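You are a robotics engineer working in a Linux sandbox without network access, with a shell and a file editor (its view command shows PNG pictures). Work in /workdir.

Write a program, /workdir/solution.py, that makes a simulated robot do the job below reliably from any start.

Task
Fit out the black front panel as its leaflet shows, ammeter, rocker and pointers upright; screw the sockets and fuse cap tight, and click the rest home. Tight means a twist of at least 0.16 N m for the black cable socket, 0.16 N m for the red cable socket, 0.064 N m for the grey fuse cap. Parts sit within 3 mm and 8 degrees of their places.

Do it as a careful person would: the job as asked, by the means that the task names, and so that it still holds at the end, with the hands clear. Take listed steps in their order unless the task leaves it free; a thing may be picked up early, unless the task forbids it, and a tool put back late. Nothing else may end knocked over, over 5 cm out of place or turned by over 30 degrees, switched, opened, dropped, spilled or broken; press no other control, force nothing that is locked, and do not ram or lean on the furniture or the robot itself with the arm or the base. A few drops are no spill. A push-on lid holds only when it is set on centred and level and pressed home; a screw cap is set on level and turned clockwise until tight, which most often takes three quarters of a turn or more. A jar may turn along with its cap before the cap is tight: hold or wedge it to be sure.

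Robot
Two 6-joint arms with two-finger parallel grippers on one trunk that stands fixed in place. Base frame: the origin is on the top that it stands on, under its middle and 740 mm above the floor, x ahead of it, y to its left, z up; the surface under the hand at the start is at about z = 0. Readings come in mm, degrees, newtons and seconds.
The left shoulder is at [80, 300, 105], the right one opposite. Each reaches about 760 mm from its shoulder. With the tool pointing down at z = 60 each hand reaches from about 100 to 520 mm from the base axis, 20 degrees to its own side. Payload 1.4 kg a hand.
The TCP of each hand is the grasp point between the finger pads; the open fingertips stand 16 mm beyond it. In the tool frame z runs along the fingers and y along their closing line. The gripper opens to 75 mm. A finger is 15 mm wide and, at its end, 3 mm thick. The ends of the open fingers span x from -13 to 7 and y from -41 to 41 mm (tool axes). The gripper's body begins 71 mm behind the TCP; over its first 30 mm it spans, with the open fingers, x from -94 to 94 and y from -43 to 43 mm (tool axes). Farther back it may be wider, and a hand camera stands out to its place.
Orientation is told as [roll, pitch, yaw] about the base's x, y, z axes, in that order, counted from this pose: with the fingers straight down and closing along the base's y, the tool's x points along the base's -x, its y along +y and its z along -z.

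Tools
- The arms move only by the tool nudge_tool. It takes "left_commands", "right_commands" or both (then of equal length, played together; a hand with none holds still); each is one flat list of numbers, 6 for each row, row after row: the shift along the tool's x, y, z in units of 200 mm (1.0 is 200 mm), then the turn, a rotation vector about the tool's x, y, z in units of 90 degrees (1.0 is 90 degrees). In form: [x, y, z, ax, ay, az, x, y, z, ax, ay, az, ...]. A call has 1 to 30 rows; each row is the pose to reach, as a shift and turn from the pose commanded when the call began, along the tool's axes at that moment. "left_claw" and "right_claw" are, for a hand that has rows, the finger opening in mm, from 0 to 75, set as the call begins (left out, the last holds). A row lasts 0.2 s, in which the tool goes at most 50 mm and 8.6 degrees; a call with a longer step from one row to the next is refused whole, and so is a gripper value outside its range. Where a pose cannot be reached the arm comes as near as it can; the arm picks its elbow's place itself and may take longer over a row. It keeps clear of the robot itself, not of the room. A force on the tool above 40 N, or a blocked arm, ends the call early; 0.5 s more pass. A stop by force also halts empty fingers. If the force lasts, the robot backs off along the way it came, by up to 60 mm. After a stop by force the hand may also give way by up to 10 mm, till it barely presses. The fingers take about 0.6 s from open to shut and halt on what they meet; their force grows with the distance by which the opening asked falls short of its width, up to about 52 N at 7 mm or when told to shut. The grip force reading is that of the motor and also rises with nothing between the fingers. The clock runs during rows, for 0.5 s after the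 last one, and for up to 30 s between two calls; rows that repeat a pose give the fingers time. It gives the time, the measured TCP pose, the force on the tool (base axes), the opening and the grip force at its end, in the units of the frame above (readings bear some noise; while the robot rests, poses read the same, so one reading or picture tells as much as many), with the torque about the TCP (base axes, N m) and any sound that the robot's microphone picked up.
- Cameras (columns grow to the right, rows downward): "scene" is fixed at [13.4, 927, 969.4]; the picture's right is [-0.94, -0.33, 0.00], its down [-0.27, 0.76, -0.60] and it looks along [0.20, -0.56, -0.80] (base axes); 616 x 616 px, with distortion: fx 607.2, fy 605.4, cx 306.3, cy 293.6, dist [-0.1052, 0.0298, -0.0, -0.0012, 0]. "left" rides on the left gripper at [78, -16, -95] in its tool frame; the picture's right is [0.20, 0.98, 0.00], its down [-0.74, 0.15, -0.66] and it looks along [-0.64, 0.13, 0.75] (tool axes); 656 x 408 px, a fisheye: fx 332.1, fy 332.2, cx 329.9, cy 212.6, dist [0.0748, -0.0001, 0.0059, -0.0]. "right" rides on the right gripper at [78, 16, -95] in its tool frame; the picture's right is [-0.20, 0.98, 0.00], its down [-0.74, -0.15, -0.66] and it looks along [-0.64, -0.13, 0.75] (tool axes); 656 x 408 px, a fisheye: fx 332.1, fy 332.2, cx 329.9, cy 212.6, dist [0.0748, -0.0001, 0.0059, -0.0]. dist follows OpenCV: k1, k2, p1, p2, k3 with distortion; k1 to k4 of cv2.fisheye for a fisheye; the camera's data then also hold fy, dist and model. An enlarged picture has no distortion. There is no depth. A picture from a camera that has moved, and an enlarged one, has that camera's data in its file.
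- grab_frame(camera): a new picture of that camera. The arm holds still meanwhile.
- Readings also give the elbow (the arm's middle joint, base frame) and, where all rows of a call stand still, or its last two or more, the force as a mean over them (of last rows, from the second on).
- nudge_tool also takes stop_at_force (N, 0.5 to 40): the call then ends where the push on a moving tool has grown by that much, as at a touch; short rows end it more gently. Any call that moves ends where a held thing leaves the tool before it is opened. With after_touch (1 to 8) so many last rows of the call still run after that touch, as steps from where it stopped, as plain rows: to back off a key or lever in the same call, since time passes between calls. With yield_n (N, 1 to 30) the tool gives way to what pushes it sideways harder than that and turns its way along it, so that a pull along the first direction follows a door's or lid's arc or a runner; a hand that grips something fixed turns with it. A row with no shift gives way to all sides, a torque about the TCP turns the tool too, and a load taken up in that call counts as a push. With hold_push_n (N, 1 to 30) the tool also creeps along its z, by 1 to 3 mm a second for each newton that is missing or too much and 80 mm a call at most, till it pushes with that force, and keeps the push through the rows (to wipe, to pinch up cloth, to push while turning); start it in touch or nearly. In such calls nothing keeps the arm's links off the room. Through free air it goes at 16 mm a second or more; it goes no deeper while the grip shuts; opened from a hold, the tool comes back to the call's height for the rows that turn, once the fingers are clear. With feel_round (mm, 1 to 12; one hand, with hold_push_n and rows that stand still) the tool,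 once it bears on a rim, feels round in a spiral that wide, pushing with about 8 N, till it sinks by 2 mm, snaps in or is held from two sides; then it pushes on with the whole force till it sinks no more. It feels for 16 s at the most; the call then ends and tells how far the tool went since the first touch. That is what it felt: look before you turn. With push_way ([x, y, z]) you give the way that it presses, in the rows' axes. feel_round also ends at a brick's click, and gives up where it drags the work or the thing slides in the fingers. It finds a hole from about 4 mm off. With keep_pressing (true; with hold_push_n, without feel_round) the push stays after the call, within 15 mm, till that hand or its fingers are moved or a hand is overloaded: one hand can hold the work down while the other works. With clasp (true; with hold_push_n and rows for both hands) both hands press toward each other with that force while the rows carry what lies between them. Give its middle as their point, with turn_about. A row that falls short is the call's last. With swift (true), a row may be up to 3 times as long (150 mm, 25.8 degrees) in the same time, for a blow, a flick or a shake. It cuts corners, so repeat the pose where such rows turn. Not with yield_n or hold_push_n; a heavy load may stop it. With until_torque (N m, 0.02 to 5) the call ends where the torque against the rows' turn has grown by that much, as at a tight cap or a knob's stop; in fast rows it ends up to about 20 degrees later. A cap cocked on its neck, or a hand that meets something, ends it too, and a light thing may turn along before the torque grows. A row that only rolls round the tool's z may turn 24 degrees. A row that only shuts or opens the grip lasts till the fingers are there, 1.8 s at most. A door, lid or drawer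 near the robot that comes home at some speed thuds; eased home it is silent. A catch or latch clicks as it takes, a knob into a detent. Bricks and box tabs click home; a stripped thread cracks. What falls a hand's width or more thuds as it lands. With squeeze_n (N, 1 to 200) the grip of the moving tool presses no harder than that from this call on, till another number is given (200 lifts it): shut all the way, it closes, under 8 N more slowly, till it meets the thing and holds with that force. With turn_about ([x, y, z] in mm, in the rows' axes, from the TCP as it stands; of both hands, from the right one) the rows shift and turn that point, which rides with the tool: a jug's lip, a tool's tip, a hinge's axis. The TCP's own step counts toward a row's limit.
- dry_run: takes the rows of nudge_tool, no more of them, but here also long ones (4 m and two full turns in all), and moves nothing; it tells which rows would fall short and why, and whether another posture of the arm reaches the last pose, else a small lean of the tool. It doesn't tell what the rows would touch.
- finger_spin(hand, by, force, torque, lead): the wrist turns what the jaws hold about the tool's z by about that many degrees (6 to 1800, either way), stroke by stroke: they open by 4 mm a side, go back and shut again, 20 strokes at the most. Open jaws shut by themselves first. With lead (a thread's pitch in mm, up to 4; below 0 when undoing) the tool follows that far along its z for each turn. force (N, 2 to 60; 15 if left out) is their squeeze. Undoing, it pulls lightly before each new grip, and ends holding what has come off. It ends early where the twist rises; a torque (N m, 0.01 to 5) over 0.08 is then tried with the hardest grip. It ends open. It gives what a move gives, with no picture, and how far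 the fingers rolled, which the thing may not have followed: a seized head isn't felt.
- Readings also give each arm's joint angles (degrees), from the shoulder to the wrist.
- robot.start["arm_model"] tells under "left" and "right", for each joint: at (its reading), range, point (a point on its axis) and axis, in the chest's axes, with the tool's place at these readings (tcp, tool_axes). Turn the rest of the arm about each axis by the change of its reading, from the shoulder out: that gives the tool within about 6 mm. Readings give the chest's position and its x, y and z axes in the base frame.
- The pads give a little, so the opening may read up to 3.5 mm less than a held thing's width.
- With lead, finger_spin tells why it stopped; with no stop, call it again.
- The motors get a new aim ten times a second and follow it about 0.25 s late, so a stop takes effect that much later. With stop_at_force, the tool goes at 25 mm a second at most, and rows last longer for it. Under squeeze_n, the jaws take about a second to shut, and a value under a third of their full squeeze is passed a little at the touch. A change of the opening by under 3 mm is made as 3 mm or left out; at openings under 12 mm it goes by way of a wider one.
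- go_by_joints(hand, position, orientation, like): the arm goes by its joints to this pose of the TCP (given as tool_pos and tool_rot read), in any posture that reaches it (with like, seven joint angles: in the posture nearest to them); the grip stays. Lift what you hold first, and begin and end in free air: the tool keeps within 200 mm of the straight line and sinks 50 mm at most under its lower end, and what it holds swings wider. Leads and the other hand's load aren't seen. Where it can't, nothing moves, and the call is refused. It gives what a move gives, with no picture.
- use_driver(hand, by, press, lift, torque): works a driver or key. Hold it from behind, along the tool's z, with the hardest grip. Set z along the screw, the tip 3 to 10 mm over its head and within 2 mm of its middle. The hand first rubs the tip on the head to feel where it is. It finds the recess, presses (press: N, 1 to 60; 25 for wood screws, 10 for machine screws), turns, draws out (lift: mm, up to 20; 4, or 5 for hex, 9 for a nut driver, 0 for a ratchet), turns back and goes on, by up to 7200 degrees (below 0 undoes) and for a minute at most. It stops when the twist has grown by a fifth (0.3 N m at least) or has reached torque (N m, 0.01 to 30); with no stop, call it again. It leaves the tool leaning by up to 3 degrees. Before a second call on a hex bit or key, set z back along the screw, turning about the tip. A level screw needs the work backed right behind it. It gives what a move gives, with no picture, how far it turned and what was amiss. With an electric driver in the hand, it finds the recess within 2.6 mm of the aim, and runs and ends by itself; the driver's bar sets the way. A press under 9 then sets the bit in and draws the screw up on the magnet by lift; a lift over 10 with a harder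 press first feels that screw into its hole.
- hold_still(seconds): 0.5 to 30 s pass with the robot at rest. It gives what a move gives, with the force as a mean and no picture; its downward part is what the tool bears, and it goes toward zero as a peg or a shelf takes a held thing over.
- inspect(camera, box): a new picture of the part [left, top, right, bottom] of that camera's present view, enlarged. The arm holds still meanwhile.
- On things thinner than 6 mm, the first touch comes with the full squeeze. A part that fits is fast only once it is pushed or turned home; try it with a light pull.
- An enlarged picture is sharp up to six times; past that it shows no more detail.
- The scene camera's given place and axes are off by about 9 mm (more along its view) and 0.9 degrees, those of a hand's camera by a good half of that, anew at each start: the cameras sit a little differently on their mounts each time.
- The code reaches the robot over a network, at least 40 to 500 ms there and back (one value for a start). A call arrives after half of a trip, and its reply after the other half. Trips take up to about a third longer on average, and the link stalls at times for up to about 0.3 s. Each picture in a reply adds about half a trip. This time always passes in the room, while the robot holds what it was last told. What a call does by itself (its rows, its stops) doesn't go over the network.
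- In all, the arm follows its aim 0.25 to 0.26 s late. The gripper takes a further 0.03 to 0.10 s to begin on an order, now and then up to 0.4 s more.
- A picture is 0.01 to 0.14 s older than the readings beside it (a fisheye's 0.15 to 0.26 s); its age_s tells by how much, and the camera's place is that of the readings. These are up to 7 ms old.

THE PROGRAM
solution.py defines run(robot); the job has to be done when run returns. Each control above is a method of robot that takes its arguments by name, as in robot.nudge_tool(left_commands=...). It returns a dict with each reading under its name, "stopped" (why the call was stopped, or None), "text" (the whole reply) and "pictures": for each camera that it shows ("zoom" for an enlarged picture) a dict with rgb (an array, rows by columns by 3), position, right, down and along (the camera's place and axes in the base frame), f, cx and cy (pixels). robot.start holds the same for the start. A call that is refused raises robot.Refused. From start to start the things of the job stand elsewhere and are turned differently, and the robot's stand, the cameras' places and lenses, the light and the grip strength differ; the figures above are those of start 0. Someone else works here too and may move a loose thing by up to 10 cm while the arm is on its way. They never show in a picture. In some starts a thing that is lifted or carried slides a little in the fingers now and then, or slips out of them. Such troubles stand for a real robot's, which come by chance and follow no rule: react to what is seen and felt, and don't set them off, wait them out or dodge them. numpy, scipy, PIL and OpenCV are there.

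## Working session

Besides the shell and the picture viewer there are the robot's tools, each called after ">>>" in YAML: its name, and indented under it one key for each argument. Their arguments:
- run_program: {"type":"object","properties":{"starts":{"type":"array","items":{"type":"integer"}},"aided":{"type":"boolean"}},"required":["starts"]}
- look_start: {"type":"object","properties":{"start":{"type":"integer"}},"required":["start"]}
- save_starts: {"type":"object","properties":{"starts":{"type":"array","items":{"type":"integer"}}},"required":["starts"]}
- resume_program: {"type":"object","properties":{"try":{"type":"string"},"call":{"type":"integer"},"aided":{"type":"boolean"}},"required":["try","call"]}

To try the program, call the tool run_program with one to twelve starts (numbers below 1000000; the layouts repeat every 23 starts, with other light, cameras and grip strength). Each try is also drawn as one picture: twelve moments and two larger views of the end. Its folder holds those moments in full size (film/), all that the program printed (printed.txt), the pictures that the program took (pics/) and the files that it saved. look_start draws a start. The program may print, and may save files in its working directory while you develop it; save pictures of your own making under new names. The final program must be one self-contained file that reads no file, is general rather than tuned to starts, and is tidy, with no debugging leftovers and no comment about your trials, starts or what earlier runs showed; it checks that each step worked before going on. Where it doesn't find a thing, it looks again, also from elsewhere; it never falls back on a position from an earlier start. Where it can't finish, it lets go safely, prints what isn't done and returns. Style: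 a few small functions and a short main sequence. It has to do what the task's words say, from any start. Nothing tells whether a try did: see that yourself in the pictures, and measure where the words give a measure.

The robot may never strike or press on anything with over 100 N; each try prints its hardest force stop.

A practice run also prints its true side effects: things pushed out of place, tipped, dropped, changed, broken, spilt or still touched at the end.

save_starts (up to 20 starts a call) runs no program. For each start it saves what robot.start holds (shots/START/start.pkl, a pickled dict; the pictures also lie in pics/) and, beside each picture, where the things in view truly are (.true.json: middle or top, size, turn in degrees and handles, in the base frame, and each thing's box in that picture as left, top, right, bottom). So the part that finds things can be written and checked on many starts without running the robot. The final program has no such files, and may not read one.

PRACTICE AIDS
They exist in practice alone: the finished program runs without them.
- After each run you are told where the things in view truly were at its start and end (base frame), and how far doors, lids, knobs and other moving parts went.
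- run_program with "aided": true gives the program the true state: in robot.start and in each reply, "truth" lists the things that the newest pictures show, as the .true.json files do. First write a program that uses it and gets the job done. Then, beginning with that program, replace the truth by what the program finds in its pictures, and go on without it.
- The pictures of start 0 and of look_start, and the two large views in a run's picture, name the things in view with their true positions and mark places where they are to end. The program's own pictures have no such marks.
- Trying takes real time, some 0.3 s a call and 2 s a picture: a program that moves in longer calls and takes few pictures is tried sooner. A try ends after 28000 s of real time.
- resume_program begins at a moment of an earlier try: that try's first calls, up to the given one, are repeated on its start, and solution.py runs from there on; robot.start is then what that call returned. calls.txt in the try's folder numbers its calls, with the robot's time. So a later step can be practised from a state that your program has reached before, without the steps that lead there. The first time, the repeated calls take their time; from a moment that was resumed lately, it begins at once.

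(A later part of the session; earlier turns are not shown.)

```bash
cd /workdir/dev; cat geo.py kin.py vis.py models.py
```

```text
import re
from contextlib import suppress
from dataclasses import dataclass
from itertools import groupby, product

import cv2
import numpy as np
from numpy.linalg import inv, norm
from scipy.ndimage import gaussian_filter1d, grey_opening
from scipy.optimize import least_squares
from scipy.spatial import ConvexHull
from scipy.spatial.transform import Rotation

# ---------------------------------------------------------------- poses (4x4, mm, degrees)


def shift(x=0.0, y=0.0, z=0.0):
    T = np.eye(4)
    T[:3, 3] = x, y, z
    return T


def turn(x=0.0, y=0.0, z=0.0):
    T = np.eye(4)
    T[:3, :3] = cv2.Rodrigues(np.radians([float(x), y, z]))[0]
    return T


def motion(v):
    return shift(*v[:3]) @ turn(*v[3:])


def upright(x, y, yaw, z=0.0):
    return shift(x, y, z) @ turn(z=yaw)


def six(T):
    """The shift and rotation vector of a pose; the inverse of motion()."""
    return np.r_[T[:3, 3], Rotation.from_matrix(T[:3, :3]).as_rotvec(degrees=True)]


def apply(T, points):
    return np.asarray(points, float) @ T[:3, :3].T + T[:3, 3]


def heading(v):
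    return np.degrees(np.arctan2(v[1], v[0]))


def wrap(angle):
    return (angle + 180) % 360 - 180


# ---------------------------------------------------------------- the left arm's kinematics

FOOT = np.array([60.0, 300.0, 105.0])
# Each joint: its offset from the joint before, its axis, its reading in the straight posture.
JOINTS = [(FOOT, (0, 0, -1), 0), ((20, 0, 0), (0, 1, 0), 0), ((0, 0, 264), (0, 1, 0), 90),
          ((245, 0, 60), (0, 1, 0), 0), ((74, 0, 0), (0, 0, 1), 90), ((0, 0, 0), (-1, 0, 0), 0)]
LOWEST, HIGHEST = np.array([-148, -88, 16, -88, 2, -118]), np.array([173, 118, 175, 88, 178, 118])
STIFFNESS = np.array([80, 80, 80, 10, 10, 10])  # N m per radian
TOOL = shift(166.3, 0, -44) @ turn(y=90)
DOWN = turn(y=180)


def links(q):
    frames, T = [], np.eye(4)
    for (offset, axis, straight), angle in zip(JOINTS, q):
        T = T @ shift(*offset) @ turn(*np.multiply(axis, angle - straight))
        frames.append(T)
    return frames


def tool_at(q):
    return links(q)[-1] @ TOOL


def joints_for(T):
    """The joint angles for a tool pose (elbow up); the arm stretches toward one that is out of reach."""
    wrist = (T @ inv(TOOL))[:3, 3] - FOOT
    swing = heading(wrist)
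    wrist, z = apply(turn(z=-swing), [wrist, T[:3, 2]])
    pitch = np.radians(90 + wrap(heading((z[0], -z[2])) - 90))
    out, up = wrist[0] - 20 - 74 * np.cos(pitch), wrist[2] + 74 * np.sin(pitch)
    span = np.hypot(out, up)
    cosine = (span ** 2 + 264 ** 2 - 245 ** 2 - 60 ** 2) / (2 * span * 264)
    lean = np.arctan2(out, up) - np.arccos(np.clip(cosine, -1, 1))
    fore = np.arctan2(264 * np.cos(lean) - up, out - 264 * np.sin(lean)) + np.arctan2(60, 245)
    q = np.r_[-swing, np.degrees([lean, fore - lean + np.pi / 2, pitch - fore, np.arccos(-z[1])]), 0]
    q[5] = -heading((inv(tool_at(q)) @ T)[:3, 0])
    return q


def slack_of(q):
    """Degrees to the nearest joint limit."""
    return np.minimum(q - LOWEST, HIGHEST - q).min()


def loads(q):
    """The torque of gravity on each joint, in N m."""
    frames = links(q)
    masses = [(mass, apply(T, centre)) for T, mass, centre in zip(
        frames, (0, 1.3, 0.9, 0.46, 0.35, 0.55),
        ((0, 0, 0), (0, 0, 132), (122, 0, 54), (55, 0, 54), (35, 0, 0), (75, 0, 0)))]
    torques = []
    for k, (T, (_, axis, _)) in enumerate(zip(frames, JOINTS)):
        lever = sum(mass * (centre - T[:3, 3]) for mass, centre in masses[k:])
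        axis = T[:3, :3] @ axis
        torques.append(0.00981 * (axis[1] * lever[0] - axis[0] * lever[1]))
    return np.array(torques)


def pushing(T, point, force):
    """The aim that makes the soft arm, held at pose T, push on a point with a force."""
    q = joints_for(T)
    torques = [frame[:3, :3] @ axis @ np.cross(point - frame[:3, 3], force) / 1000
               for frame, (_, axis, _) in zip(links(q), JOINTS)]
    return tool_at(q + np.degrees(torques / STIFFNESS))


def downward(position, yaw, tilt=0.0):
    """A tool pose with the fingers down; tilt leans them away from the camera's side."""
    return shift(*position) @ turn(z=yaw) @ turn(y=-tilt) @ DOWN


def read_tool(reply):
    T = shift(*reply["left_tool_pos"])
    T[:3, :3] = Rotation.from_euler("xyz", reply["left_tool_rot"], degrees=True).as_matrix()
    return T @ DOWN


def read_camera(picture):
    T = shift(*picture["position"])
    axes = np.array([picture["right"], picture["down"], picture["along"]], float).T
    T[:3, :3] = Rotation.from_matrix(axes).as_matrix()
    return T


# ---------------------------------------------------------------- shapes


def circle(diameter, z, x=0.0, y=0.0, n=32):
    a = np.linspace(0, 2 * np.pi, n, endpoint=False)
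    return np.c_[x + diameter / 2 * np.cos(a), y + diameter / 2 * np.sin(a), np.full(n, z)]


def oblong(length, width, z, x=0.0, y=0.0):
    return np.array([[x + i * length / 2, y + j * width / 2, z]
                     for i, j in ((1, 1), (-1, 1), (-1, -1), (1, -1))])


def lathe(*rings):
    return np.vstack([circle(*ring) for ring in rings])


def block(length, width, low, high, x=0.0, y=0.0):
    return np.vstack([oblong(length, width, z, x, y) for z in (low, high)])


def trace(a, b, step):
    """Points along the line from a to b, each with the line's direction."""
    n = max(1, round(norm(b - a) / step))
    points = a + np.outer((np.arange(n) + 0.5) / n, b - a)
    return np.c_[points, np.tile((b - a) / norm(b - a), (n, 1))]


class Shape:
    """Coloured convex solids, with outlines and white strokes drawn on faces that look up."""

    def __init__(self, solids, outlines=(), strokes=(), step=1.5):
        self.solids, self.corners = solids, np.vstack([points for _, points in solids])
        self.middle = (self.corners.min(0) + self.corners.max(0)) / 2
        self.radius = norm(self.corners - self.middle, axis=1).max()
        self.planes, edges = [], []
        for _, points in solids:
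            hull = ConvexHull(points)
            self.planes.append(np.unique(hull.equations.round(4), axis=0))
            normal = hull.equations[:, :3]
            for face, k in np.ndindex(*hull.neighbors.shape):
                other = hull.neighbors[face, k]
                bend = normal[face] @ normal[other]
                if other > face and bend < 0.9999:
                    ends = points[np.delete(hull.simplices[face], k)]
                    edges += [[*s, *normal[face], *normal[other], bend < 0.85, 0]
                              for s in trace(*ends, step)]
        sides = [(a, b, 0) for loop in outlines for a, b in zip(loop, np.roll(loop, 1, 0))]
        for a, b, white in sides + [(a, b, 1) for a, b in np.array(strokes, float)]:
            edges += [[*s, 0, 0, 1, 0, 0, 1, 1, white] for s in trace(a, b, step)]
        self.edges = np.array(edges)

    def hits(self, eye, points, margin=0.0):
        """For each solid, the share of the way from eye to each point at which it is met."""
        found = []
        for planes in self.planes:
            rate = (points - eye) @ planes[:, :3].T + 1e-12
            share = -(planes[:, :3] @ eye + planes[:, 3] - margin) / rate
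            enter = np.where(rate < 0, share, 0).max(1)
            found.append(np.where(enter < np.where(rate > 0, share, 9).min(1), enter, np.inf))
        return np.array(found)

    def seen_edges(self, eye):
        e = self.edges
        one, other = (((eye - e[:, :3]) * e[:, k:k + 3]).sum(1) > 0 for k in (6, 9))
        e = e[(one != other) | (one & (e[:, 12] > 0))]
        return e[self.hits(eye, e[:, :3], -0.05).min(0) > 1]


# ---------------------------------------------------------------- pictures


def to_pixels(lens, points):
    """Where points, given in the camera's own axes, appear in its picture."""
    side = norm(points[..., :2], axis=-1, keepdims=True) + 1e-9
    if "dist" in lens:
        angle = np.arctan2(side, points[..., 2:])
        radius = angle * np.polyval([*lens["dist"][3::-1], 1], angle ** 2)
    else:
        radius = side / np.maximum(points[..., 2:], 1e-3)
    focal = lens["f"], lens.get("fy", lens["f"])
    return points[..., :2] / side * radius * focal + (lens["cx"], lens["cy"])


class View:
    """A picture, the pose of its camera and the (shape, pose) pairs that block its sight."""

    def __init__(self, picture, camera, screens=()):
        self.lens, self.camera, self.screens = picture, camera, []
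        self.rgb = cv2.GaussianBlur(picture["rgb"].astype(np.float32), (0, 0), 0.7)
        self.clear = np.pad(np.ones(np.subtract(self.rgb.shape[:2], 2), np.float32), 1)
        for shape, pose in screens:
            self.screen(shape, pose)

    def screen(self, shape, pose):
        self.screens.append((shape, pose))
        self.cover(shape, pose)

    def cover(self, shape, pose):
        """Strikes what a shape hides out of the map of clear pixels."""
        for _, points in shape.solids:
            points = apply(inv(self.camera) @ pose, points)
            chords = np.linspace(points[:, None], points[None], 9).reshape(-1, 3)
            chords = chords[chords[:, 2] > 0.2 * norm(chords, axis=1)]
            if len(chords):
                hull = cv2.convexHull(np.int32(to_pixels(self.lens, chords)))
                cv2.fillConvexPoly(self.clear, hull, 0)
                cv2.polylines(self.clear, [hull], True, 0, int(self.lens["f"] / 60))

    @property
    def table(self):
        """The colour of the table: that of most of the plain, lighter pixels."""
        rgb = self.rgb[::6, ::6][self.clear[::6, ::6] > 0]
        light = rgb.min(1)
        return np.median(rgb[light >= np.percentile(light, 40)], 0)

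    def pixels(self, points):
        return to_pixels(self.lens, apply(inv(self.camera), points))

    def sample(self, pixels, image=None):
        maps = pixels.astype(np.float32)
        return cv2.remap(self.rgb if image is None else image, maps[..., 0], maps[..., 1],
                         cv2.INTER_LINEAR, borderMode=cv2.BORDER_REPLICATE)

    def shows(self, points):
        u = self.pixels(points)
        seen = ((u > 3) & (u < np.array(self.rgb.shape[1::-1]) - 4)).all(1)
        for shape, pose in self.screens:
            back = inv(pose)
            seen &= shape.hits(apply(back, self.camera[:3, 3]), apply(back, points), 1.5).min(0) > 1
        return seen

    def edges(self, shape, pose):
        """Visible edge points of a shape, their pixels, normals and which are white strokes."""
        e = shape.seen_edges((inv(pose) @ self.camera)[:3, 3])
        e = e[self.shows(apply(pose, e[:, :3]))]
        u = self.pixels(apply(pose, e[:, :3]))
        along = self.pixels(apply(pose, e[:, :3] + 0.1 * e[:, 3:6])) - u
        across = along[:, ::-1] * (1, -1) / (norm(along, axis=1, keepdims=True) + 1e-9)
        return e[:, :3], u, across, e[:, 13] > 0

    def scale(self, pose):
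        """Pixels to the millimetre at a pose."""
        return self.lens["f"] / norm(pose[:3, 3] - self.camera[:3, 3])


def match_edges(view, shape, pose, reach):
    """Looks across each visible edge, up to reach mm, for where the picture has it."""
    points, u, across, white = view.edges(shape, pose)
    if len(points) < 8:
        return None
    scale = view.scale(pose)
    span = max(reach * scale, 2.0)
    steps = np.arange(-int(2 * span + 3 * scale) - 8, int(2 * span + 3 * scale) + 9) / 2
    profile = np.sqrt(view.sample(u[:, None] + steps[:, None] * across[:, None]) + 10)
    blur = 2 * max(0.8, span / 10)
    strength = norm(gaussian_filter1d(profile, blur, 1, order=1), axis=2) * blur
    line = gaussian_filter1d(profile.min(2), 2 * max(0.6, 0.4 * scale), 1)
    line -= grey_opening(line, size=(1, int(2 * max(6, 3.5 * scale)) | 1))
    strength[white] = line[white] / 2
    left, peak, right = strength[:, :-2], strength[:, 1:-1], strength[:, 2:]
    steps = steps[1:-1]
    peaks = peak * ((peak >= left) & (peak > right) & (abs(steps) <= span))
    best = np.arange(len(u)), (np.sqrt(peaks) * np.exp(-(steps / span) ** 2)).argmax(1)
    bulge = (right - left)[best] / np.maximum(2 * peak - left - right, 1e-6)[best]
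    offset = steps[best[1]] + np.clip(bulge, -1, 1) / 4
    weight = peaks[best] ** 2 / (peaks[best] ** 2 + 0.25 ** 2)
    return points, across, (u * across).sum(1) + offset, weight, max(span / 4, 0.5)


def align(view, shape, start, slack, tries=1500):
    """The pose near start whose white strokes best cover the picture's, by a narrowing search."""
    rng, size = np.random.default_rng(0), view.scale(start)
    grey = np.sqrt(view.rgb.min(2) + 10)
    ground = cv2.morphologyEx(grey, cv2.MORPH_OPEN, np.ones((int(max(6, 4 * size)) | 1,) * 2))
    marks = (grey - ground > 1) & (ground < 0.85 * np.percentile(grey, 95))
    gap = cv2.distanceTransform((~marks).astype(np.uint8), cv2.DIST_L2, 3) / size
    eye = (inv(start) @ view.camera)[:3, 3]
    for width in (1, 0.5, 0.3, 0.2, 0.12, 0.07, 0.04):
        points, u, _, white = view.edges(shape, start)
        if white.sum() < 8:
            break
        slopes = np.array([view.pixels(apply(start @ motion(probe), points[white])) - u[white]
                           for probe in np.eye(6) * 0.01]) / 0.01
        moves = rng.normal(size=(tries, 6)) * slack * width
        moves[0] = 0
        far = view.sample(u[white] + np.tensordot(moves, slopes, 1), gap)
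        start = start @ motion(moves[np.minimum(far, 1 + 5 * width).mean(1).argmin()])
    return start


def fit(view, shape, start, slack, axes=np.eye(4), reaches=(2, 1.3, 0.8, 0.5, 0.4)):
    """Lays a shape onto a picture's edges, near start (slack: six spreads along and about axes).

    Returns its pose and the share of its visible edges that the picture bears out."""
    pivot = shift(*apply(start, shape.middle) - axes[:3, 3]) @ axes
    x, support, local = np.zeros(6), 0.0, inv(pivot) @ start
    for reach in reaches:
        matches = match_edges(view, shape, pivot @ motion(x) @ local, reach)
        if matches is None:
            return start, 0.0
        points, across, aim, weight, spread = matches
        errors = np.array([(view.pixels(apply(pivot @ motion(x + probe) @ local, points))
                            * across).sum(1) - aim for probe in np.eye(7, 6, -1) * 0.01]) / spread
        error, slope = errors[0], (errors[1:] - errors[0]).T / 0.01
        prior, change = np.diag(10 / np.square(slack)), np.zeros(6)
        for _ in range(6):
            trust = weight / (1 + (error + slope @ change) ** 2)
            change = -np.linalg.solve((slope.T * trust) @ slope + prior,
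                                      (slope.T * trust) @ error + prior @ x)
        x += change
        support = np.mean(weight * (abs(error + slope @ change) < 2))
    return pivot @ motion(x) @ local, support
PANEL_TOP = 50.0


def panel_shape():
    dots = [(-2 + r * np.cos(a), y + r * np.sin(a)) for y, r in ((54, 22), (-4, 18))
            for a in np.radians(np.arange(-120, 121, 24))] + [(-103, 60), (-103, -60)]
    strokes = [((x - i, y - j, 0), (x + i, y + j, 0)) for x, y in dots
               for i, j in ((0.1, 0), (0, 0.1))]
    strokes += [((x, -82, 0), (x, 82, 0)) for x in (108.7, -34.8)]
    strokes += [((-28, y, 0), (102, y, 0)) for y in (88.8, -88.8)]
    outlines = [circle(20.3, 0, 72, y, 16) for y in (-22, -64)]
    return Shape([("dark", block(230, 190, -20, 0))], outlines, strokes, step=4)


def finger_shape(side):
    sections = [(16, -4.5, 7, 0, 3), (-10, -27.5, 7.3, 0.5, 7), (-33, -45, 9, 1, 11),
                (-56, -94, 11, 0, 25), (-80, -94, 11, 0, 27)]
    rings = [[(x, side * y, z) for x in s[:2] for y in s[2:]] for z, *s in sections]
    return Shape([("dark", np.array(a + b, float)) for a, b in zip(rings, rings[1:])])


PANEL = panel_shape()
# The panel's base, its clamps and the rack beside it, in the panel's frame.
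FIXTURE = Shape([(None, points) for points in (
    block(230, 190, -20, 0), block(262, 231, -50, -40), block(141, 37, -50, -36, y=-170),
    *(block(21, 22, -40, 5, x, y) for x in (-95, 95) for y in (-101, 101)))], step=50)
# The left arm's foot and the trunk, in the base frame.
STAND = Shape([(None, block(74, 204, 0, 20, 60, 300)), (None, lathe((70, 0), (70, 130)) + FOOT * (1, 1, 0)),
               (None, lathe((120, 0), (120, 400)))], step=50)
SHOULDER = Shape([(None, lathe((120, 60), (120, 170)) + FOOT * (1, 1, 0))], step=50)
FINGERS = {side: finger_shape(side) for side in (1, -1)}
```

```bash
cd /workdir/dev; cat parts.py match.py arm.py panel.py
```

```text
# ---------------------------------------------------------------- the parts


@dataclass(eq=False)
class Part:
    """A part's own frame has its origin under its middle, z up and x to the panel's top."""

    name: str
    shape: Shape
    seat: tuple          # its origin in the panel's frame when it is home
    travel: float        # how far it goes in from the first touch
    grip: float          # the height at which the pads take it
    widths: tuple        # across its y and x there; one width if it is round
    rests: tuple         # the tilts in which it lies still, the usual ones first
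    usual: int = 1       # how many of those are usual
    mark: tuple = ()     # points that are light and points that are darker when it is upright
    lean: int = 15       # the most that the tool may lean from its axis to fit it
    slim: bool = False   # it can be swung round between the pads
    dip: float = 9.0     # how far it is tilted to find its hole
    cup: bool = False    # it goes over its seat, not into it
    twist: float = 0.0   # N m, if it is screwed in
    catch: bool = True   # it clicks when it is pressed home

    @property
    def square(self):
        return len(self.widths) > 1

    @property
    def height(self):
        return self.shape.corners[:, 2].max()

    def middle(self, pose):
        return apply(pose, self.shape.middle)

    def resting(self, x, y, yaw, tilt):
        T = upright(0, 0, yaw) @ turn(*tilt) @ shift(*-self.shape.middle)
        return shift(x, y, -apply(T, self.shape.corners)[:, 2].min()) @ T

    def lies(self, x, y, tilt):
        """The poses in which it may lie at a place with a tilt, as far as they look different."""
        symmetry = 360 if 0 < max(tilt) < 180 else 90 * len(set(self.widths)) * self.square
        return [self.resting(x, y, yaw, tilt) for yaw in range(0, symmetry or 1, 15)]


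def stroke(x0, x1, ys, z):
    return [(x, y, z) for x in np.linspace(x0, x1, 6) for y in ys]


def lens(colour, y):
    shape = Shape([("dark", lathe((7.9, 0), (9.8, 1), (9.8, 13.1))), (None, lathe((15.7, 13.1), (15.7, 15.2))),
                   (colour, lathe((13.8, 15.2), (13.8, 25.5), (11.3, 28.2), (3, 29.9)))], step=0.8)
    return Part(f"{colour} lens", shape, (72, y, -12.5), 12.5, 23.5, (14,), ((0, 95), (0, 0)), slim=True, dip=12)


def knob(colour, size, top, y):
    body = 0.85 * size
    shape = Shape([("dark", lathe((size, 0), (size, 3.2))),
                   ("dark", lathe((body, 3.2), (body, 18), (0.77 * size, 20.4))),
                   (colour, lathe((top, 20.4), (top, 21.2)))],
                  [oblong(top / 2, 2.6, 21.6, top / 4 + 1)], step=0.8)
    mark = stroke(2, top / 2 - 3, [0], 21.6), stroke(2, top / 2 - 3, (-2.6, 2.6), 21.2)
    return Part(f"{colour} knob", shape, (-2, y, 3), 12, 11, (body,), ((0, 0), (0, 99), (0, 180)), mark=mark, cup=True)


def socket(name, colour, y):
    shape = Shape([("yellow", lathe((22, 0), (22, 15))), (colour, lathe((36.3, 15), (36.3, 17.1))),
                   (colour, lathe((33.4, 17.1), (33.4, 30.9))), ("yellow", lathe((16.7, 30.9), (16.7, 32.6)))],
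                  [circle(11, 33.3, n=24)], step=1)
    return Part(name, shape, (-75, y, -15), 15, 24, (33.4,), ((0, 0), (0, 65), (0, 95), (0, 180)), lean=0, twist=0.16)


METER = Shape([("dark", block(44, 44, 0, 22)),
               ("pale", np.vstack([block(49, 49, 22, 34.6), block(52, 49, 23, 33.1), block(49, 52, 23, 33.1)]))],
              [oblong(45.5, 46, 34.8, -0.3), oblong(10, 46, 34.8, -18)])
KEY = shift(z=31.8) @ turn(y=5.7)
ROCKER = Shape([("dark", block(27, 19, 0, 18)), ("dark", block(32, 24, 18, 28)),
                ("red", np.vstack([oblong(25, 17, 28), apply(KEY, oblong(25, 17, 0))]))], step=1)
FUSE = Shape([("metal", lathe((8, 0), (10, 1), (10, 9))), ("pale", lathe((9.5, 9), (9.5, 29.5))),
              ("metal", lathe((10, 29.5), (10, 37))), (None, lathe((10, 37), (8, 38)))], step=0.8)
CAP = Shape([("dark", lathe((21.6, 0), (21.6, 19.4)))], step=0.8)

PARTS = [  # in the leaflet's order
    Part("ammeter", METER, (68, 45, -22), 22, 28, (52, 52), ((0, 0), (0, 81), (0, 180)),
         mark=(stroke(15, 21, (-18, 0, 18), 35), stroke(-21, -15, (-18, 0, 18), 35)), dip=7),
    Part("rocker", ROCKER, (2, -62, -18), 18, 23.5, (24, 32), ((0, 0), (82, 0), (90, 0), (0, 82), (0, 90), (0, 180)), 2,
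         mark=(stroke(-7.5, -4.5, (-2.8, 2.8), 32.5), stroke(4.5, 7.5, (-2.8, 2.8), 31.3)), dip=11),
    lens("green", -22), lens("yellow", -64),
    socket("black socket", "dark", 60), socket("red socket", "red", -60),
    Part("fuse", FUSE, (-75, 0, -16.5), 24.5, 31, (10,), ((0, 0), (0, 90)), slim=True, dip=12, catch=False),
    Part("fuse cap", CAP, (-75, 0, 8), 14, 12, (21.6,), ((0, 0), (0, 90)), lean=0, dip=6, cup=True, twist=0.064),
    knob("red", 36, 25.4, 54), knob("blue", 28, 19.4, -4)]
# ---------------------------------------------------------------- recognising parts

HUES = {"red": 2, "yellow": 46, "green": 138, "blue": 224}


def ramp(value, zero, one):
    return np.clip((value - zero) / (one - zero), 0, 1)


def colour_maps(rgb):
    """How well each pixel, given relative to the table's colour, suits each colour's name."""
    red, green, blue = np.moveaxis(rgb, -1, 0)
    hue, top = heading((2 * red - green - blue, 1.732 * (green - blue))), rgb.max(-1)
    vivid = ramp((top - rgb.min(-1)) / (top + 0.15), 0.14, 0.3)
    maps = {name: vivid * ramp(abs(wrap(hue - own)), 32, 16) for name, own in HUES.items()}
    maps["dark"] = (1 - vivid) * ramp(top, 0.72, 0.5)
    maps["pale"] = 1 - vivid - maps["dark"]
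    maps["metal"] = (1 - vivid) * ramp(top, 0.95, 0.82) * ramp(top, 0.2, 0.35)
    maps["round"] = maps["pale"] * ramp(top, 1.3, 1.15)
    return maps


def edge_maps(image, faint):
    """Two maps that hold each edge's direction, and its strength up to one."""
    dx, dy = (cv2.Sobel(image, -1, *order, scale=1 / 8) for order in ((1, 0), (0, 1)))
    power = (dx * dx + dy * dy).sum(2) + faint ** 2
    return (dx * dx - dy * dy).sum(2) / power, (2 * dx * dy).sum(2) / power


class Patch:
    """The piece of a view round a point, set square to the line of sight."""

    def __init__(self, view, point, radius):
        self.view, self.eye, sight = view, view.camera[:3, 3], point - view.camera[:3, 3]
        side = np.cross(view.camera[:3, 1], sight)
        self.axes = np.array([a / norm(a) for a in (side, np.cross(sight, side), sight)])
        self.fine = np.clip(0.8 * view.scale(shift(*point)), 0.8, 1.6)
        self.focal, self.half = self.fine * norm(sight), int(radius * self.fine)
        steps = np.arange(-2 * self.half, 2 * self.half + 1) / (2 * self.fine)
        pixels = view.pixels(point + np.dstack(np.meshgrid(steps, steps)) @ self.axes[:2])
        self.rgb = cv2.pyrDown(view.sample(pixels))
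        self.clear = view.sample(pixels[::2, ::2], view.clear)
        lit = self.rgb[self.clear > 0.5] / view.table
        lit = np.clip(np.percentile(lit.min(1), 65), 0.6, 1.5) if len(lit) else 1
        self.rgb /= np.float32(view.table * lit)
        self.colours = colour_maps(self.rgb)
        self.edges = edge_maps(np.sqrt(self.rgb + 0.05), 0.022)

    def pixels(self, points):
        local = (points - self.eye) @ self.axes.T
        return local[..., :2] / local[..., 2:] * self.focal + self.half

    def paint(self, shape, pose):
        """A small picture of a shape, as one mask for each colour, and that picture's corner."""
        u, level = self.pixels(apply(pose, shape.corners)), apply(inv(pose), self.eye)[2]
        corner = np.floor(u.min(0) - 4 * self.fine)
        size = np.ceil(u.max(0) + 4 * self.fine - corner).astype(int)
        names = list(dict.fromkeys(colour for colour, _ in shape.solids))
        label = np.zeros(size[::-1] * 3, np.uint8)
        for colour, points in sorted(shape.solids, key=lambda s: -abs(s[1][:, 2].mean() - level)):
            hull = np.int32(16 * (3 * (self.pixels(apply(pose, points)) - corner) + 1))
            cv2.fillConvexPoly(label, cv2.convexHull(hull), 1 + names.index(colour), shift=4)
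        return {name: cv2.resize(np.float32(label == k), size, interpolation=cv2.INTER_AREA)
                for k, name in enumerate(["round", *names])}, corner

    def match(self, shape, pose, axes, reach=25):
        """How well a shape suits the patch, and its best pose, slid along two given axes."""
        masks, corner = self.paint(shape, pose)
        if max(masks["round"].shape) > len(self.rgb):
            return 0.0, pose

        def total(image, mask):
            return cv2.matchTemplate(np.float32(image * self.clear), mask, cv2.TM_CCORR)

        def mean(found, mask, unseen):
            spare = 0.1 * mask.sum() + 12 * self.fine
            return (found + unseen * spare) / (total(1, mask) + spare)

        drawn = edge_maps(cv2.GaussianBlur(np.dstack(list(masks.values())), (0, 0), 0.6), 0.25)
        outline = mean(sum(map(total, self.edges, drawn)), np.hypot(*drawn), 0)
        rim = cv2.dilate(1 - masks["round"], np.ones((int(7 * self.fine) | 1,) * 2))
        masks["round"] *= rim
        colours = [mean(total(self.colours[name], mask), mask, 0.6)
                   for name, mask in masks.items() if name]
        score = outline * (np.mean(colours, 0) + np.min(colours, 0)) / 2
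        rows, columns = np.indices(score.shape)
        near = np.hypot(columns - corner[0], rows - corner[1]) < reach * self.fine
        _, best, _, place = cv2.minMaxLoc(score * near)
        middle = apply(pose, shape.middle)
        slope = self.pixels(middle + axes) - self.pixels(middle)
        return best, shift(*np.linalg.solve(slope.T, place - corner) @ axes) @ pose
# ---------------------------------------------------------------- the arm

# What the readings miss: joint offsets (6), sag (4), the camera's seat (6), the foot's seat (3).
USUAL_ERRORS = np.r_[np.zeros(6), 0.04, 0.04, 0.55, 0.4, np.zeros(9)]
ERROR_SPREADS = np.r_[0.01, 0.5, 0.5, 3, 3, 3, 0.04, 0.04, 0.25, 0.25,
                      6, 6, 6, 0.3, 0.3, 0.3, 2, 0.3, 0.3]
CAMERA = np.array([78, -16, -95])
CRUISE = 140
ROW = np.array([200, 200, 200, 90, 90, 90])


class Mishap(Exception):
    """A step did not go as it should."""


class Lost(Mishap):
    """A thing is nowhere to be seen."""


def bend(q, errors):
    return errors[:6] + np.r_[0, errors[6:10], 0] * loads(q)


def footing(errors):
    return motion([0, 0, *errors[16:], 0])


def true_tool(read, errors):
    q = joints_for(read)
    return footing(errors) @ tool_at(q + bend(q, errors))


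def line(a, b, step=45.0, angle=7.5, least=0):
    """Poses from a (left out) straight to b."""
    v = six(inv(a) @ b)
    n = int(max(norm(v[:3]) / step, norm(v[3:]) / angle, least)) + 1
    return [a @ motion(v * k / n) for k in range(1, n + 1)]


def path(stops, *steps):
    return [T for a, b in zip(stops, stops[1:]) for T in line(a, b, *steps)]


def raised(T, fence=np.inf):
    """The joint angles of a pose at cruising height, over T or as near as reach and a fence allow."""
    up = shift(z=max(CRUISE - T[2, 3], 0)) @ T
    out = np.r_[T[:2, 3] - FOOT[:2], 0]
    for share in np.linspace(0, 1, 11):
        pose = shift(*out * share * (300 / norm(out) - 1)) @ up
        q = joints_for(pose)
        if 30 < q[2] < 150 and pose[0, 3] < fence and (norm(out) > 200 or share > 0.35):
            break
    return np.clip(q, LOWEST + 5, HIGHEST - 5)


def gaze(target, distance, lean=0, side=0, spin=0):
    """A tool pose with the target in the camera's clear view, nearer or leaning more if need be."""
    for nearer, more in np.ndindex(12, 8):
        T = shift(*target) @ turn(z=heading(target - FOOT)) @ turn(y=-lean - 3 * more)
        aim = CAMERA + max(distance - 12 * nearer, 170) * np.array([-0.4, 0.1, 0.91])
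        T = T @ turn(x=side) @ turn(z=spin) @ DOWN @ shift(*-aim)
        q = joints_for(T)
        if slack_of(q) > 5 and q[1] > -48:
            return T
    return tool_at(raised(downward(target, heading(target - FOOT))))


class Arm:
    """The left arm, addressed by where its fingers truly are."""

    def __init__(self, robot):
        self.robot, self.errors, self.sightings, self.snaps = robot, USUAL_ERRORS, [], 0
        self.fence = np.inf  # the hand cruises on the near side of this x
        self.lens = robot.start["pictures"]["left"]
        self.mount = inv(read_tool(robot.start)) @ read_camera(self.lens)
        self.heed(robot.start)

    def heed(self, reply):
        self.reply, self.width = reply, reply["left_width"]
        self.read = self.sent = read_tool(reply)
        self.snaps += len(re.findall("heard:.*(?:snap|click)", reply["text"]))
        return reply

    @property
    def pose(self):
        return true_tool(self.read, self.errors)

    @property
    def aim(self):
        """Where the tool would be if nothing held it up."""
        return true_tool(self.sent, self.errors)

    @property
    def camera(self):
        return self.pose @ self.mount @ motion(self.errors[10:16])

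    def orders(self, poses):
        """The poses to ask for so that the tool truly gets to the given ones."""
        joints = [joints_for(inv(footing(self.errors)) @ T) for T in poses]
        return [tool_at(np.clip(q - bend(q, self.errors), LOWEST + 1, HIGHEST - 1)) for q in joints]

    def rows(self, orders):
        return np.ravel([six(inv(self.sent) @ T) / ROW for T in orders]).tolist()

    def follow(self, poses, touching=False, **options):
        """Runs through poses and tells whether it stopped early, as asked.

        In touch the soft arm lags behind its aim, which is then kept."""
        orders = self.orders(poses)
        while orders:
            steps = path([self.sent, *orders], 49, 8.5)
            steps, orders = steps[:30], steps[30:]
            try:
                stop = self.heed(self.robot.nudge_tool(left_commands=self.rows(steps), **options))["stopped"]
            except self.robot.Refused as refusal:
                raise Mishap(refusal) from refusal
            if stop and "asked" in stop:
                return True
            if stop:
                raise Mishap(stop)
            if touching:
                self.sent = steps[-1]
        return False

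    def slide(self, *stops, step=5, **options):
        """Goes slowly through poses, in touch with something."""
        self.follow(path([self.aim, *stops], step, 3) + [stops[-1]], True, **options)

    def grip(self, opening, **options):
        self.follow([self.aim] * 3, True, left_claw=float(min(opening, 75)), **options)

    def move(self, goal, within=np.inf):
        """Goes straight to a pose, then trims what the soft joints leave over."""
        lag = np.eye(4)
        for limit in (16, 10, 5):
            swing = abs(joints_for(goal) - joints_for(self.aim))[:3].max()
            self.follow(line(self.aim, goal, 25, least=int(swing / 3)) + [goal])
            gap, lag = norm(self.pose[:3, 3] - goal[:3, 3]), inv(self.pose) @ goal @ lag
            if gap < within:
                return
            if gap > limit:
                self.sent = self.read @ lag
                raise Mishap("the hand is held up")

    def travel(self, goal, **options):
        """Goes up to cruising height, across and down to a pose."""
        stops = [joints_for(self.aim), raised(self.aim, self.fence), raised(goal, self.fence), joints_for(goal)]
        joints = [q for a, b in zip(stops, stops[1:]) for q in np.linspace(a, b, int(abs(b - a).max() / 5) + 2)[1:]]
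        self.follow([*map(tool_at, joints), goal], **options)

    def can_reach(self, *poses):
        """Asks the robot about a way down through poses near its own body, where it would stop short."""
        if all(norm(T[:2, 3] - FOOT[:2]) > 230 and norm(T[:2, 3]) > 260 for T in poses):
            return True
        orders = self.orders([tool_at(raised(poses[0], self.fence)), *poses])
        return not re.search("row [2-9]", self.robot.dry_run(left_commands=self.rows(orders))["text"])

    def look(self, target=None, radius=45):
        """The hand camera's whole view, or an enlarged one of a ball round the target."""
        if target is None:
            picture = self.robot.grab_frame(camera="left")["pictures"]["left"]
        else:
            point, size = apply(inv(self.camera), target), np.array(self.lens["rgb"].shape[1::-1])
            half = np.clip(self.lens["f"] * radius / norm(point), 55, 200)
            middle = np.clip(to_pixels(self.lens, point), half, size - half)
            box = [int(v) for v in (*(middle - half), *(middle + half))]
            picture = self.robot.inspect(camera="left", box=box)["pictures"]["zoom"]
        self.read = read_camera(picture) @ inv(self.mount)
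        fingers = [(FINGERS[side], self.pose @ shift(y=side * self.width / 2)) for side in FINGERS]
        return View(picture, self.camera, fingers)

    def calibrate(self, panel):
        """Fits the arm's errors to all sightings of the panel and returns the panel's pose."""
        def misfit(x):
            errors, back = x[3:], inv(upright(*x[:3], PANEL_TOP))
            mount = self.mount @ motion(errors[10:16])
            gaps = [six(inv(seen) @ back @ true_tool(read, errors) @ mount)
                    for read, seen in self.sightings]
            return np.r_[np.ravel(np.array(gaps) / (0.6, 0.6, 0.5, 0.15, 0.15, 0.15)),
                         (errors - USUAL_ERRORS) / ERROR_SPREADS]

        start = np.r_[panel[:2, 3], heading(panel[:, 0]), self.errors]
        x = least_squares(misfit, start, loss="soft_l1", ftol=1e-4).x
        self.errors = x[3:]
        return upright(*x[:3], PANEL_TOP)
# ---------------------------------------------------------------- the panel

PANEL_VIEWS = [(290, 10, 0, 0), (200, 0, 0, 0), (210, 0, -20, 75), (210, 25, 5, 90),
               (250, 10, 20, 30), (200, 0, 15, -70), (220, 25, -10, -80), (240, 25, -15, 0)]


def darkest_patch(view):
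    """Where a dark slab of the panel's size lies on the lighter table."""
    xs, ys = np.arange(0, 700, 4.0), np.arange(0, 800, 4.0)
    cells = np.stack(np.meshgrid(xs, ys, [PANEL_TOP], indexing="ij"), -1).reshape(-1, 3)
    seen = view.shows(cells).reshape(len(xs), -1)
    grey = view.sample(view.pixels(cells).reshape(len(xs), -1, 2)).max(2)
    dark = np.where(grey < 0.62 * np.percentile(grey[seen], 75), 1.0, -1.0) * seen
    inner, outer = (cv2.boxFilter(dark, -1, size, normalize=False) for size in ((47, 57), (67, 77)))
    score = (2 * inner - outer) * np.outer(abs(xs - 330) < 130, abs(ys - 400) < 200)
    i, j = np.unravel_index(score.argmax(), dark.shape)
    return shift(xs[i], ys[j], PANEL_TOP)


def sight_panel(arm, view, guess, doubt):
    """Fits the panel near a guess that may be off by doubt mm; a good fit counts as a sighting."""
    rng, best = np.random.default_rng(0), (guess, 0.0)
    for k in range(1 + int(doubt / 2)):
        start = guess @ shift(*rng.normal(size=2) * doubt * min(k, 1))
        start = align(view, PANEL, start, doubt * np.array([1, 1, 0.4, 0.17, 0.17, 0.17]))
        found = fit(view, PANEL, start, (30, 30, 20, 6, 6, 6), reaches=(3, 2, 1.5, 1, 0.5, 0.5))
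        best = max(best, found, key=lambda pair: pair[1])
        if best[1] > 0.72:
            break
    note("panel", six(best[0]), best[1], k)
    if best[1] < 0.6:
        return None
    arm.sightings.append((arm.read, inv(best[0]) @ view.camera))
    return best[0]


def find_panel(arm):
    """Finds the panel, and calibrates the arm by looking at it from several sides."""
    panel, middle = None, np.array([330, 400, PANEL_TOP])
    for stance in PANEL_VIEWS * 2:
        arm.travel(gaze(middle, *stance), left_claw=75)
        view = arm.look()
        guess = darkest_patch(view) if panel is None else panel
        seen = sight_panel(arm, view, guess, 16 / (1 + len(arm.sightings)))
        if seen is not None:
            panel = arm.calibrate(seen)
            middle = panel[:3, 3]
        if len(arm.sightings) == len(PANEL_VIEWS):
            break
    if len(arm.sightings) < 4:
        raise Lost("the panel is not to be found")
    return panel
```

```bash
cd /workdir/dev; cat bench.py
```

```text
# ---------------------------------------------------------------- the loose parts on the table

FLAT = np.eye(3)[:2]
ON_TABLE = (4, 4, 0.7, 1, 1, 10)
TABLE = np.stack(np.meshgrid(np.arange(20, 700, 4.0), np.arange(-180, 820, 4.0), 12.0,
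                             indexing="ij"), -1)[:, :, 0]
# Bearing and range from the arm's foot, then the stance of the look.
SURVEY = [(-50, 200, 280, -5), (-42, 420, 350, 10), (-15, 470, 350, 10), (15, 260, 330, 0, -20, 90),
          (45, 430, 350, 10), (65, 220, 280, -5), (0, 170, 280, -5)]
VANTAGES = [(0, 0, 0), (0, 0, 45), (0, 0, -45), (0, 18, 0), (0, -18, 0), (0, 0, 90), (0, 0, -90),
            (-15, 0, 0), (-15, 0, 60), (-15, 0, -60)]
LEAFLET_SLOPE = 1.95


def outlooks(panel, swing):
    """The tool poses for a survey: over the open table, and along the panel's two sides."""
    poses = [gaze(apply(upright(*FOOT[:2], bearing + swing), (out, 0, 0)), *stance)
             for bearing, out, *stance in SURVEY]
    for place, side in ((3, -1), (5, 1)):
        target = apply(panel, (30, 140 * side, -PANEL_TOP))
        poses.insert(place, gaze(target, 300, 0, 0, swing - 12 * side - heading(target - FOOT)))
    return poses


def find_leaflet(views, panel):
    """The middle of the foot of the white leaflet behind the panel, from the light inside its rim."""
    rim = [(up / LEAFLET_SLOPE, 210 * side, up, 0, -side, 0) for side in (1, -1) for up in range(6, 150, 6)]
    rim += [(0, y, 0, 0.46, 0, 0.89) for y in range(-200, 201, 16)]
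    edge, inward = np.hsplit(np.array(rim), 2)
    poses = [panel @ upright(*place, -PANEL_TOP)
             for place in product(range(129, 170, 3), range(-60, 121, 3), range(-4, 5))]
    points = np.array([apply(T, np.vstack([edge + 3 * inward, edge - 3 * inward])) for T in poses])
    score = 0
    for view in views:
        u = view.pixels(points)
        inside, outside = np.hsplit(np.log((view.sample(u).min(2) + 5) / view.table.min()), 2)
        seen = np.minimum(*np.hsplit(view.sample(u, view.clear), 2))
        score += (seen * ramp(inside, -0.4, -0.1) * np.clip(inside - outside, -0.05, 0.15)).sum(1)
    return poses[np.argmax(score)]


def leaflet_heights(points, panel, leaflet):
    """How high the panel's leaflet, and that of the next station, stand over places on the table."""
    ours, theirs = (apply(inv(T), points) for T in (leaflet, panel @ shift(160, -575)))
    return np.maximum(*(np.clip(LEAFLET_SLOPE * (p[..., 0] + 6), 0, 270) * (abs(p[..., 1]) < 215)
                        for p in (ours, theirs)))


def things_in(views, panel, leaflet):
    """The places on the table where most views show something other than its plain top."""
    busy = []
    for view in views:
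        image = np.sqrt(view.rgb / view.table + 0.05)
        size = int(view.lens["f"] / 16) | 1
        plain = cv2.medianBlur(np.uint8(np.clip(image * 150, 0, 255)), 2 * size + 1) / 150
        odd = np.float32(ramp(norm(image - plain, axis=2), 0.05, 0.3)) * view.clear
        odd, u = cv2.GaussianBlur(odd, (0, 0), size / 7), view.pixels(TABLE)
        seen = (norm(TABLE - view.camera[:3, 3], axis=2) < 520) & (view.sample(u, view.clear) > 0.9)
        busy.append(np.ma.masked_where(~seen, view.sample(u, odd)))
    busy = np.ma.median(np.ma.stack(busy), 0).filled(0)
    x, y, _ = np.moveaxis(apply(inv(panel), TABLE), -1, 0)
    busy[(abs(x) < 133) & (abs(y) < 117) | (leaflet_heights(TABLE, panel, leaflet) > 0)] = 0
    busy = cv2.GaussianBlur(busy, (0, 0), 1.5)
    return TABLE[(busy == cv2.dilate(busy, np.ones((7, 7)))) & (busy > 0.05)]


def best_match(patch, shape, poses, axes=FLAT, reach=25):
    return max((patch.match(shape, pose, axes, reach) for pose in poses), key=lambda pair: pair[0])


def identify(views, place, parts, wanted):
    """For each part, how well it suits the thing at a place, and its pose there."""
    def worth(view):
        rings = view.pixels(place + lathe((12, 0), (40, 0)))[None]
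        return view.scale(shift(*place)) * (view.sample(rings, view.clear).mean() - 0.3)

    patches = [Patch(view, place, 72) for view in sorted(views, key=worth)[:-4:-1] if worth(view) > 0]
    shown = {hue for hue in HUES for patch in patches if patch.colours[hue].sum() > 20}
    for part in parts if patches else ():
        if part.name.split()[0] in HUES.keys() - shown:
            continue
        for tilt in part.rests if part is wanted else part.rests[:part.usual]:
            poses = part.lies(*place[:2], tilt)
            score, pose = best_match(patches[0], part.shape, poses, reach=max(25, part.shape.radius))
            scores = [patch.match(part.shape, pose, FLAT, 6)[0] for patch in patches[1:]]
            yield np.mean([score, *scores]), part, oriented(patches[0].view, part, pose)


def oriented(view, part, pose):
    """The pose, turned about the part's own axis to where its mark shows best."""
    if not part.mark or pose[2, 2] < 0.4:
        return pose
    step = 90 * len(set(part.widths)) if part.square else 1
    poses = [pose @ turn(z=angle) for angle in range(0, 360, step)]
    light, dark = (view.sample(view.pixels(np.array([apply(T, points) for T in poses]))).min(2).mean(1)
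                   for points in part.mark)
    pose = poses[np.argmax(light - dark)]
    return pose if part.square else pose @ turn(z=slant(view, pose, np.array(part.mark[0])))


def slant(view, pose, pointer):
    """The angle between the white line of a pointer and the points that should lie along it."""
    across = np.linspace(-3.2, 3.2, 41)
    light = view.sample(view.pixels(apply(pose, pointer[:, None] + np.outer(across, (0, 1, 0))))).min(2)
    light = ramp((light - light.min(1)[:, None]) / (np.ptp(light, axis=1)[:, None] + 1), 0.3, 0.7) + 1e-6
    slope = np.polyfit(pointer[:, 0], light @ across / light.sum(1), 1)[0]
    return np.clip(np.degrees(slope), -15, 15)


class Bench:
    """What is known of the table: the panel, the leaflet, the parts still loose and other things."""

    def __init__(self, arm, panel):
        self.arm, self.panel, self.leaflet = arm, panel, None
        self.loose, self.places, self.things, self.guesses = list(PARTS), {}, [], []
        arm.fence = panel[0, 3] + 115

    def look(self, *aim):
        view = self.arm.look(*aim)
        view.screen(FIXTURE, self.panel)
        view.cover(STAND, np.eye(4))
        return view

    def seat(self, part):
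        return self.panel @ shift(*part.seat)

    def hides(self, eye, points):
        """For each point, whether the panel or the rack stands between it and an eye."""
        back = inv(self.panel)
        return FIXTURE.hits(apply(back, eye), apply(back, points)).min(0) < 1

    def possible(self, match):
        """Whether a match puts its part on the open table."""
        middle = match[1].middle(match[2]) * (1, 1, 0)
        return not self.hides(middle + (0, 0, 99), [middle + (0, 0, 1)]).any()

    def survey(self, wanted=None, swing=0):
        """Looks over the whole table and notes which part each thing on it may be."""
        views = []
        for pose in outlooks(self.panel, swing):
            self.arm.travel(pose, left_claw=0)
            views.append(self.look())
        self.leaflet = find_leaflet(views, self.panel)
        note("leaflet", six(inv(self.panel) @ self.leaflet))
        self.things, self.places = things_in(views, self.panel, self.leaflet), {}
        ours = [place for place in self.things if apply(inv(self.panel), place)[1] > -385]
        self.guesses = [match for place in ours for match in identify(views, place, self.loose, wanted)
                        if self.possible(match)]
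        self.assign()

    def assign(self):
        """Gives each loose part that has no place the best of the guesses left."""
        for score, part, pose in sorted(self.guesses, key=lambda match: -match[0]):
            taken = [p.middle(T) for p, T in self.places.items()]
            free = all(norm(part.middle(pose) - place) > 22 for place in taken)
            if score > 0.13 and free and part in self.loose and part not in self.places:
                self.places[part] = pose
                note("guess", part.name, score, part.middle(pose), pose[2, 2], heading(pose[:, 0]))
        taken = [p.middle(T) for p, T in self.places.items()]
        self.things = [place for place in self.things if all(norm(place - p) > 48 for p in taken)]

    def vantage(self, part, attempt):
        """The tool pose from which a part shows best; each new attempt passes over one more."""
        pose, relief = self.places[part], Relief(self, part)
        corners = apply(pose, part.shape.corners * (1.3, 1.3, 1)) + (0, 0, 2)

        def cost(T):
            eye = apply(T, CAMERA)
            hidden = self.hides(eye, corners) | (SHOULDER.hits(eye, corners).min(0) < 1)
            return min(relief.cost(T, 75), 99) + 8 * (1 + T[2, 2]) + abs(T[2, 1]) + 40 * hidden.mean()

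        poses = sorted((gaze(part.middle(pose), 230, *stance) for stance in VANTAGES), key=cost)
        return next(filter(self.arm.can_reach, poses[attempt:] + poses[:attempt]), poses[0])

    def measure(self, part, attempt):
        """Takes a close look at a part; where it is not, that place is given up."""
        self.arm.travel(self.vantage(part, attempt), left_claw=75)
        place = part.middle(self.places.pop(part))
        self.guesses = [(score, p, T) for score, p, T in self.guesses
                        if p is not part or norm(p.middle(T) - place) > 25]
        view = self.look(place, 60)
        found = list(filter(self.possible, identify([view], place, self.loose, part)))
        note("measure", part.name, [(p.name, round(float(s), 2)) for s, p, _ in sorted(found, key=lambda m: -m[0])[:3]])
        least = max([0.21, *(0.85 * score for score, _, _ in found)])
        starts = [shift(*part.middle(pose)) @ turn(z=yaw) @ shift(*-part.middle(pose)) @ pose
                  for score, seen, pose in found if seen is part and score > least for yaw in (0, -6, 6)]
        pose, support = max([(None, 0), *(fit(view, part.shape, start, ON_TABLE) for start in starts)],
                            key=lambda pair: pair[1])
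        if support > 0.25:
            self.places[part] = oriented(view, part, pose)
            note("  at", apply(inv(self.panel), part.middle(pose)), "low", apply(pose, part.shape.corners)[:, 2].min(), "tilt", pose[2, 2], "yaw", heading(self.places[part][:, 0]), support)
            show(view, part.shape, self.places[part], part)
        return part in self.places

    def confirm(self, part):
        """The pose of a part, seen from just over it if it shows; it must not have moved much."""
        pose = self.places[part]
        view = self.look(part.middle(pose), 60)
        view.screens.append((SHOULDER, np.eye(4)))
        note("shows", view.shows(apply(pose, part.shape.corners)).mean())
        if view.shows(apply(pose, part.shape.corners)).mean() < 0.45:
            return pose
        score, pose = Patch(view, part.middle(pose), 72).match(part.shape, pose, FLAT, 12)
        pose, support = fit(view, part.shape, pose, ON_TABLE)
        note("confirm", part.middle(pose) - part.middle(self.places[part]), six(inv(self.places[part]) @ pose)[3:], score, support)
        show(view, part.shape, pose, part)
        if score < 0.15 or support < 0.2:
            raise Mishap(f"the {part.name} is not where it was")
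        self.places[part] = pose
        return pose

    def find(self, part):
        """Looks at the places where a part may be, and over the whole table when they run out."""
        for attempt, swing in enumerate((None, 0, 12, -12)):
            if swing is not None:
                self.survey(part, swing)
            for _ in range(3):
                if part in self.places and self.measure(part, attempt):
                    return self.places[part]
                self.assign()
        raise Lost(f"the {part.name} is not to be found")
```

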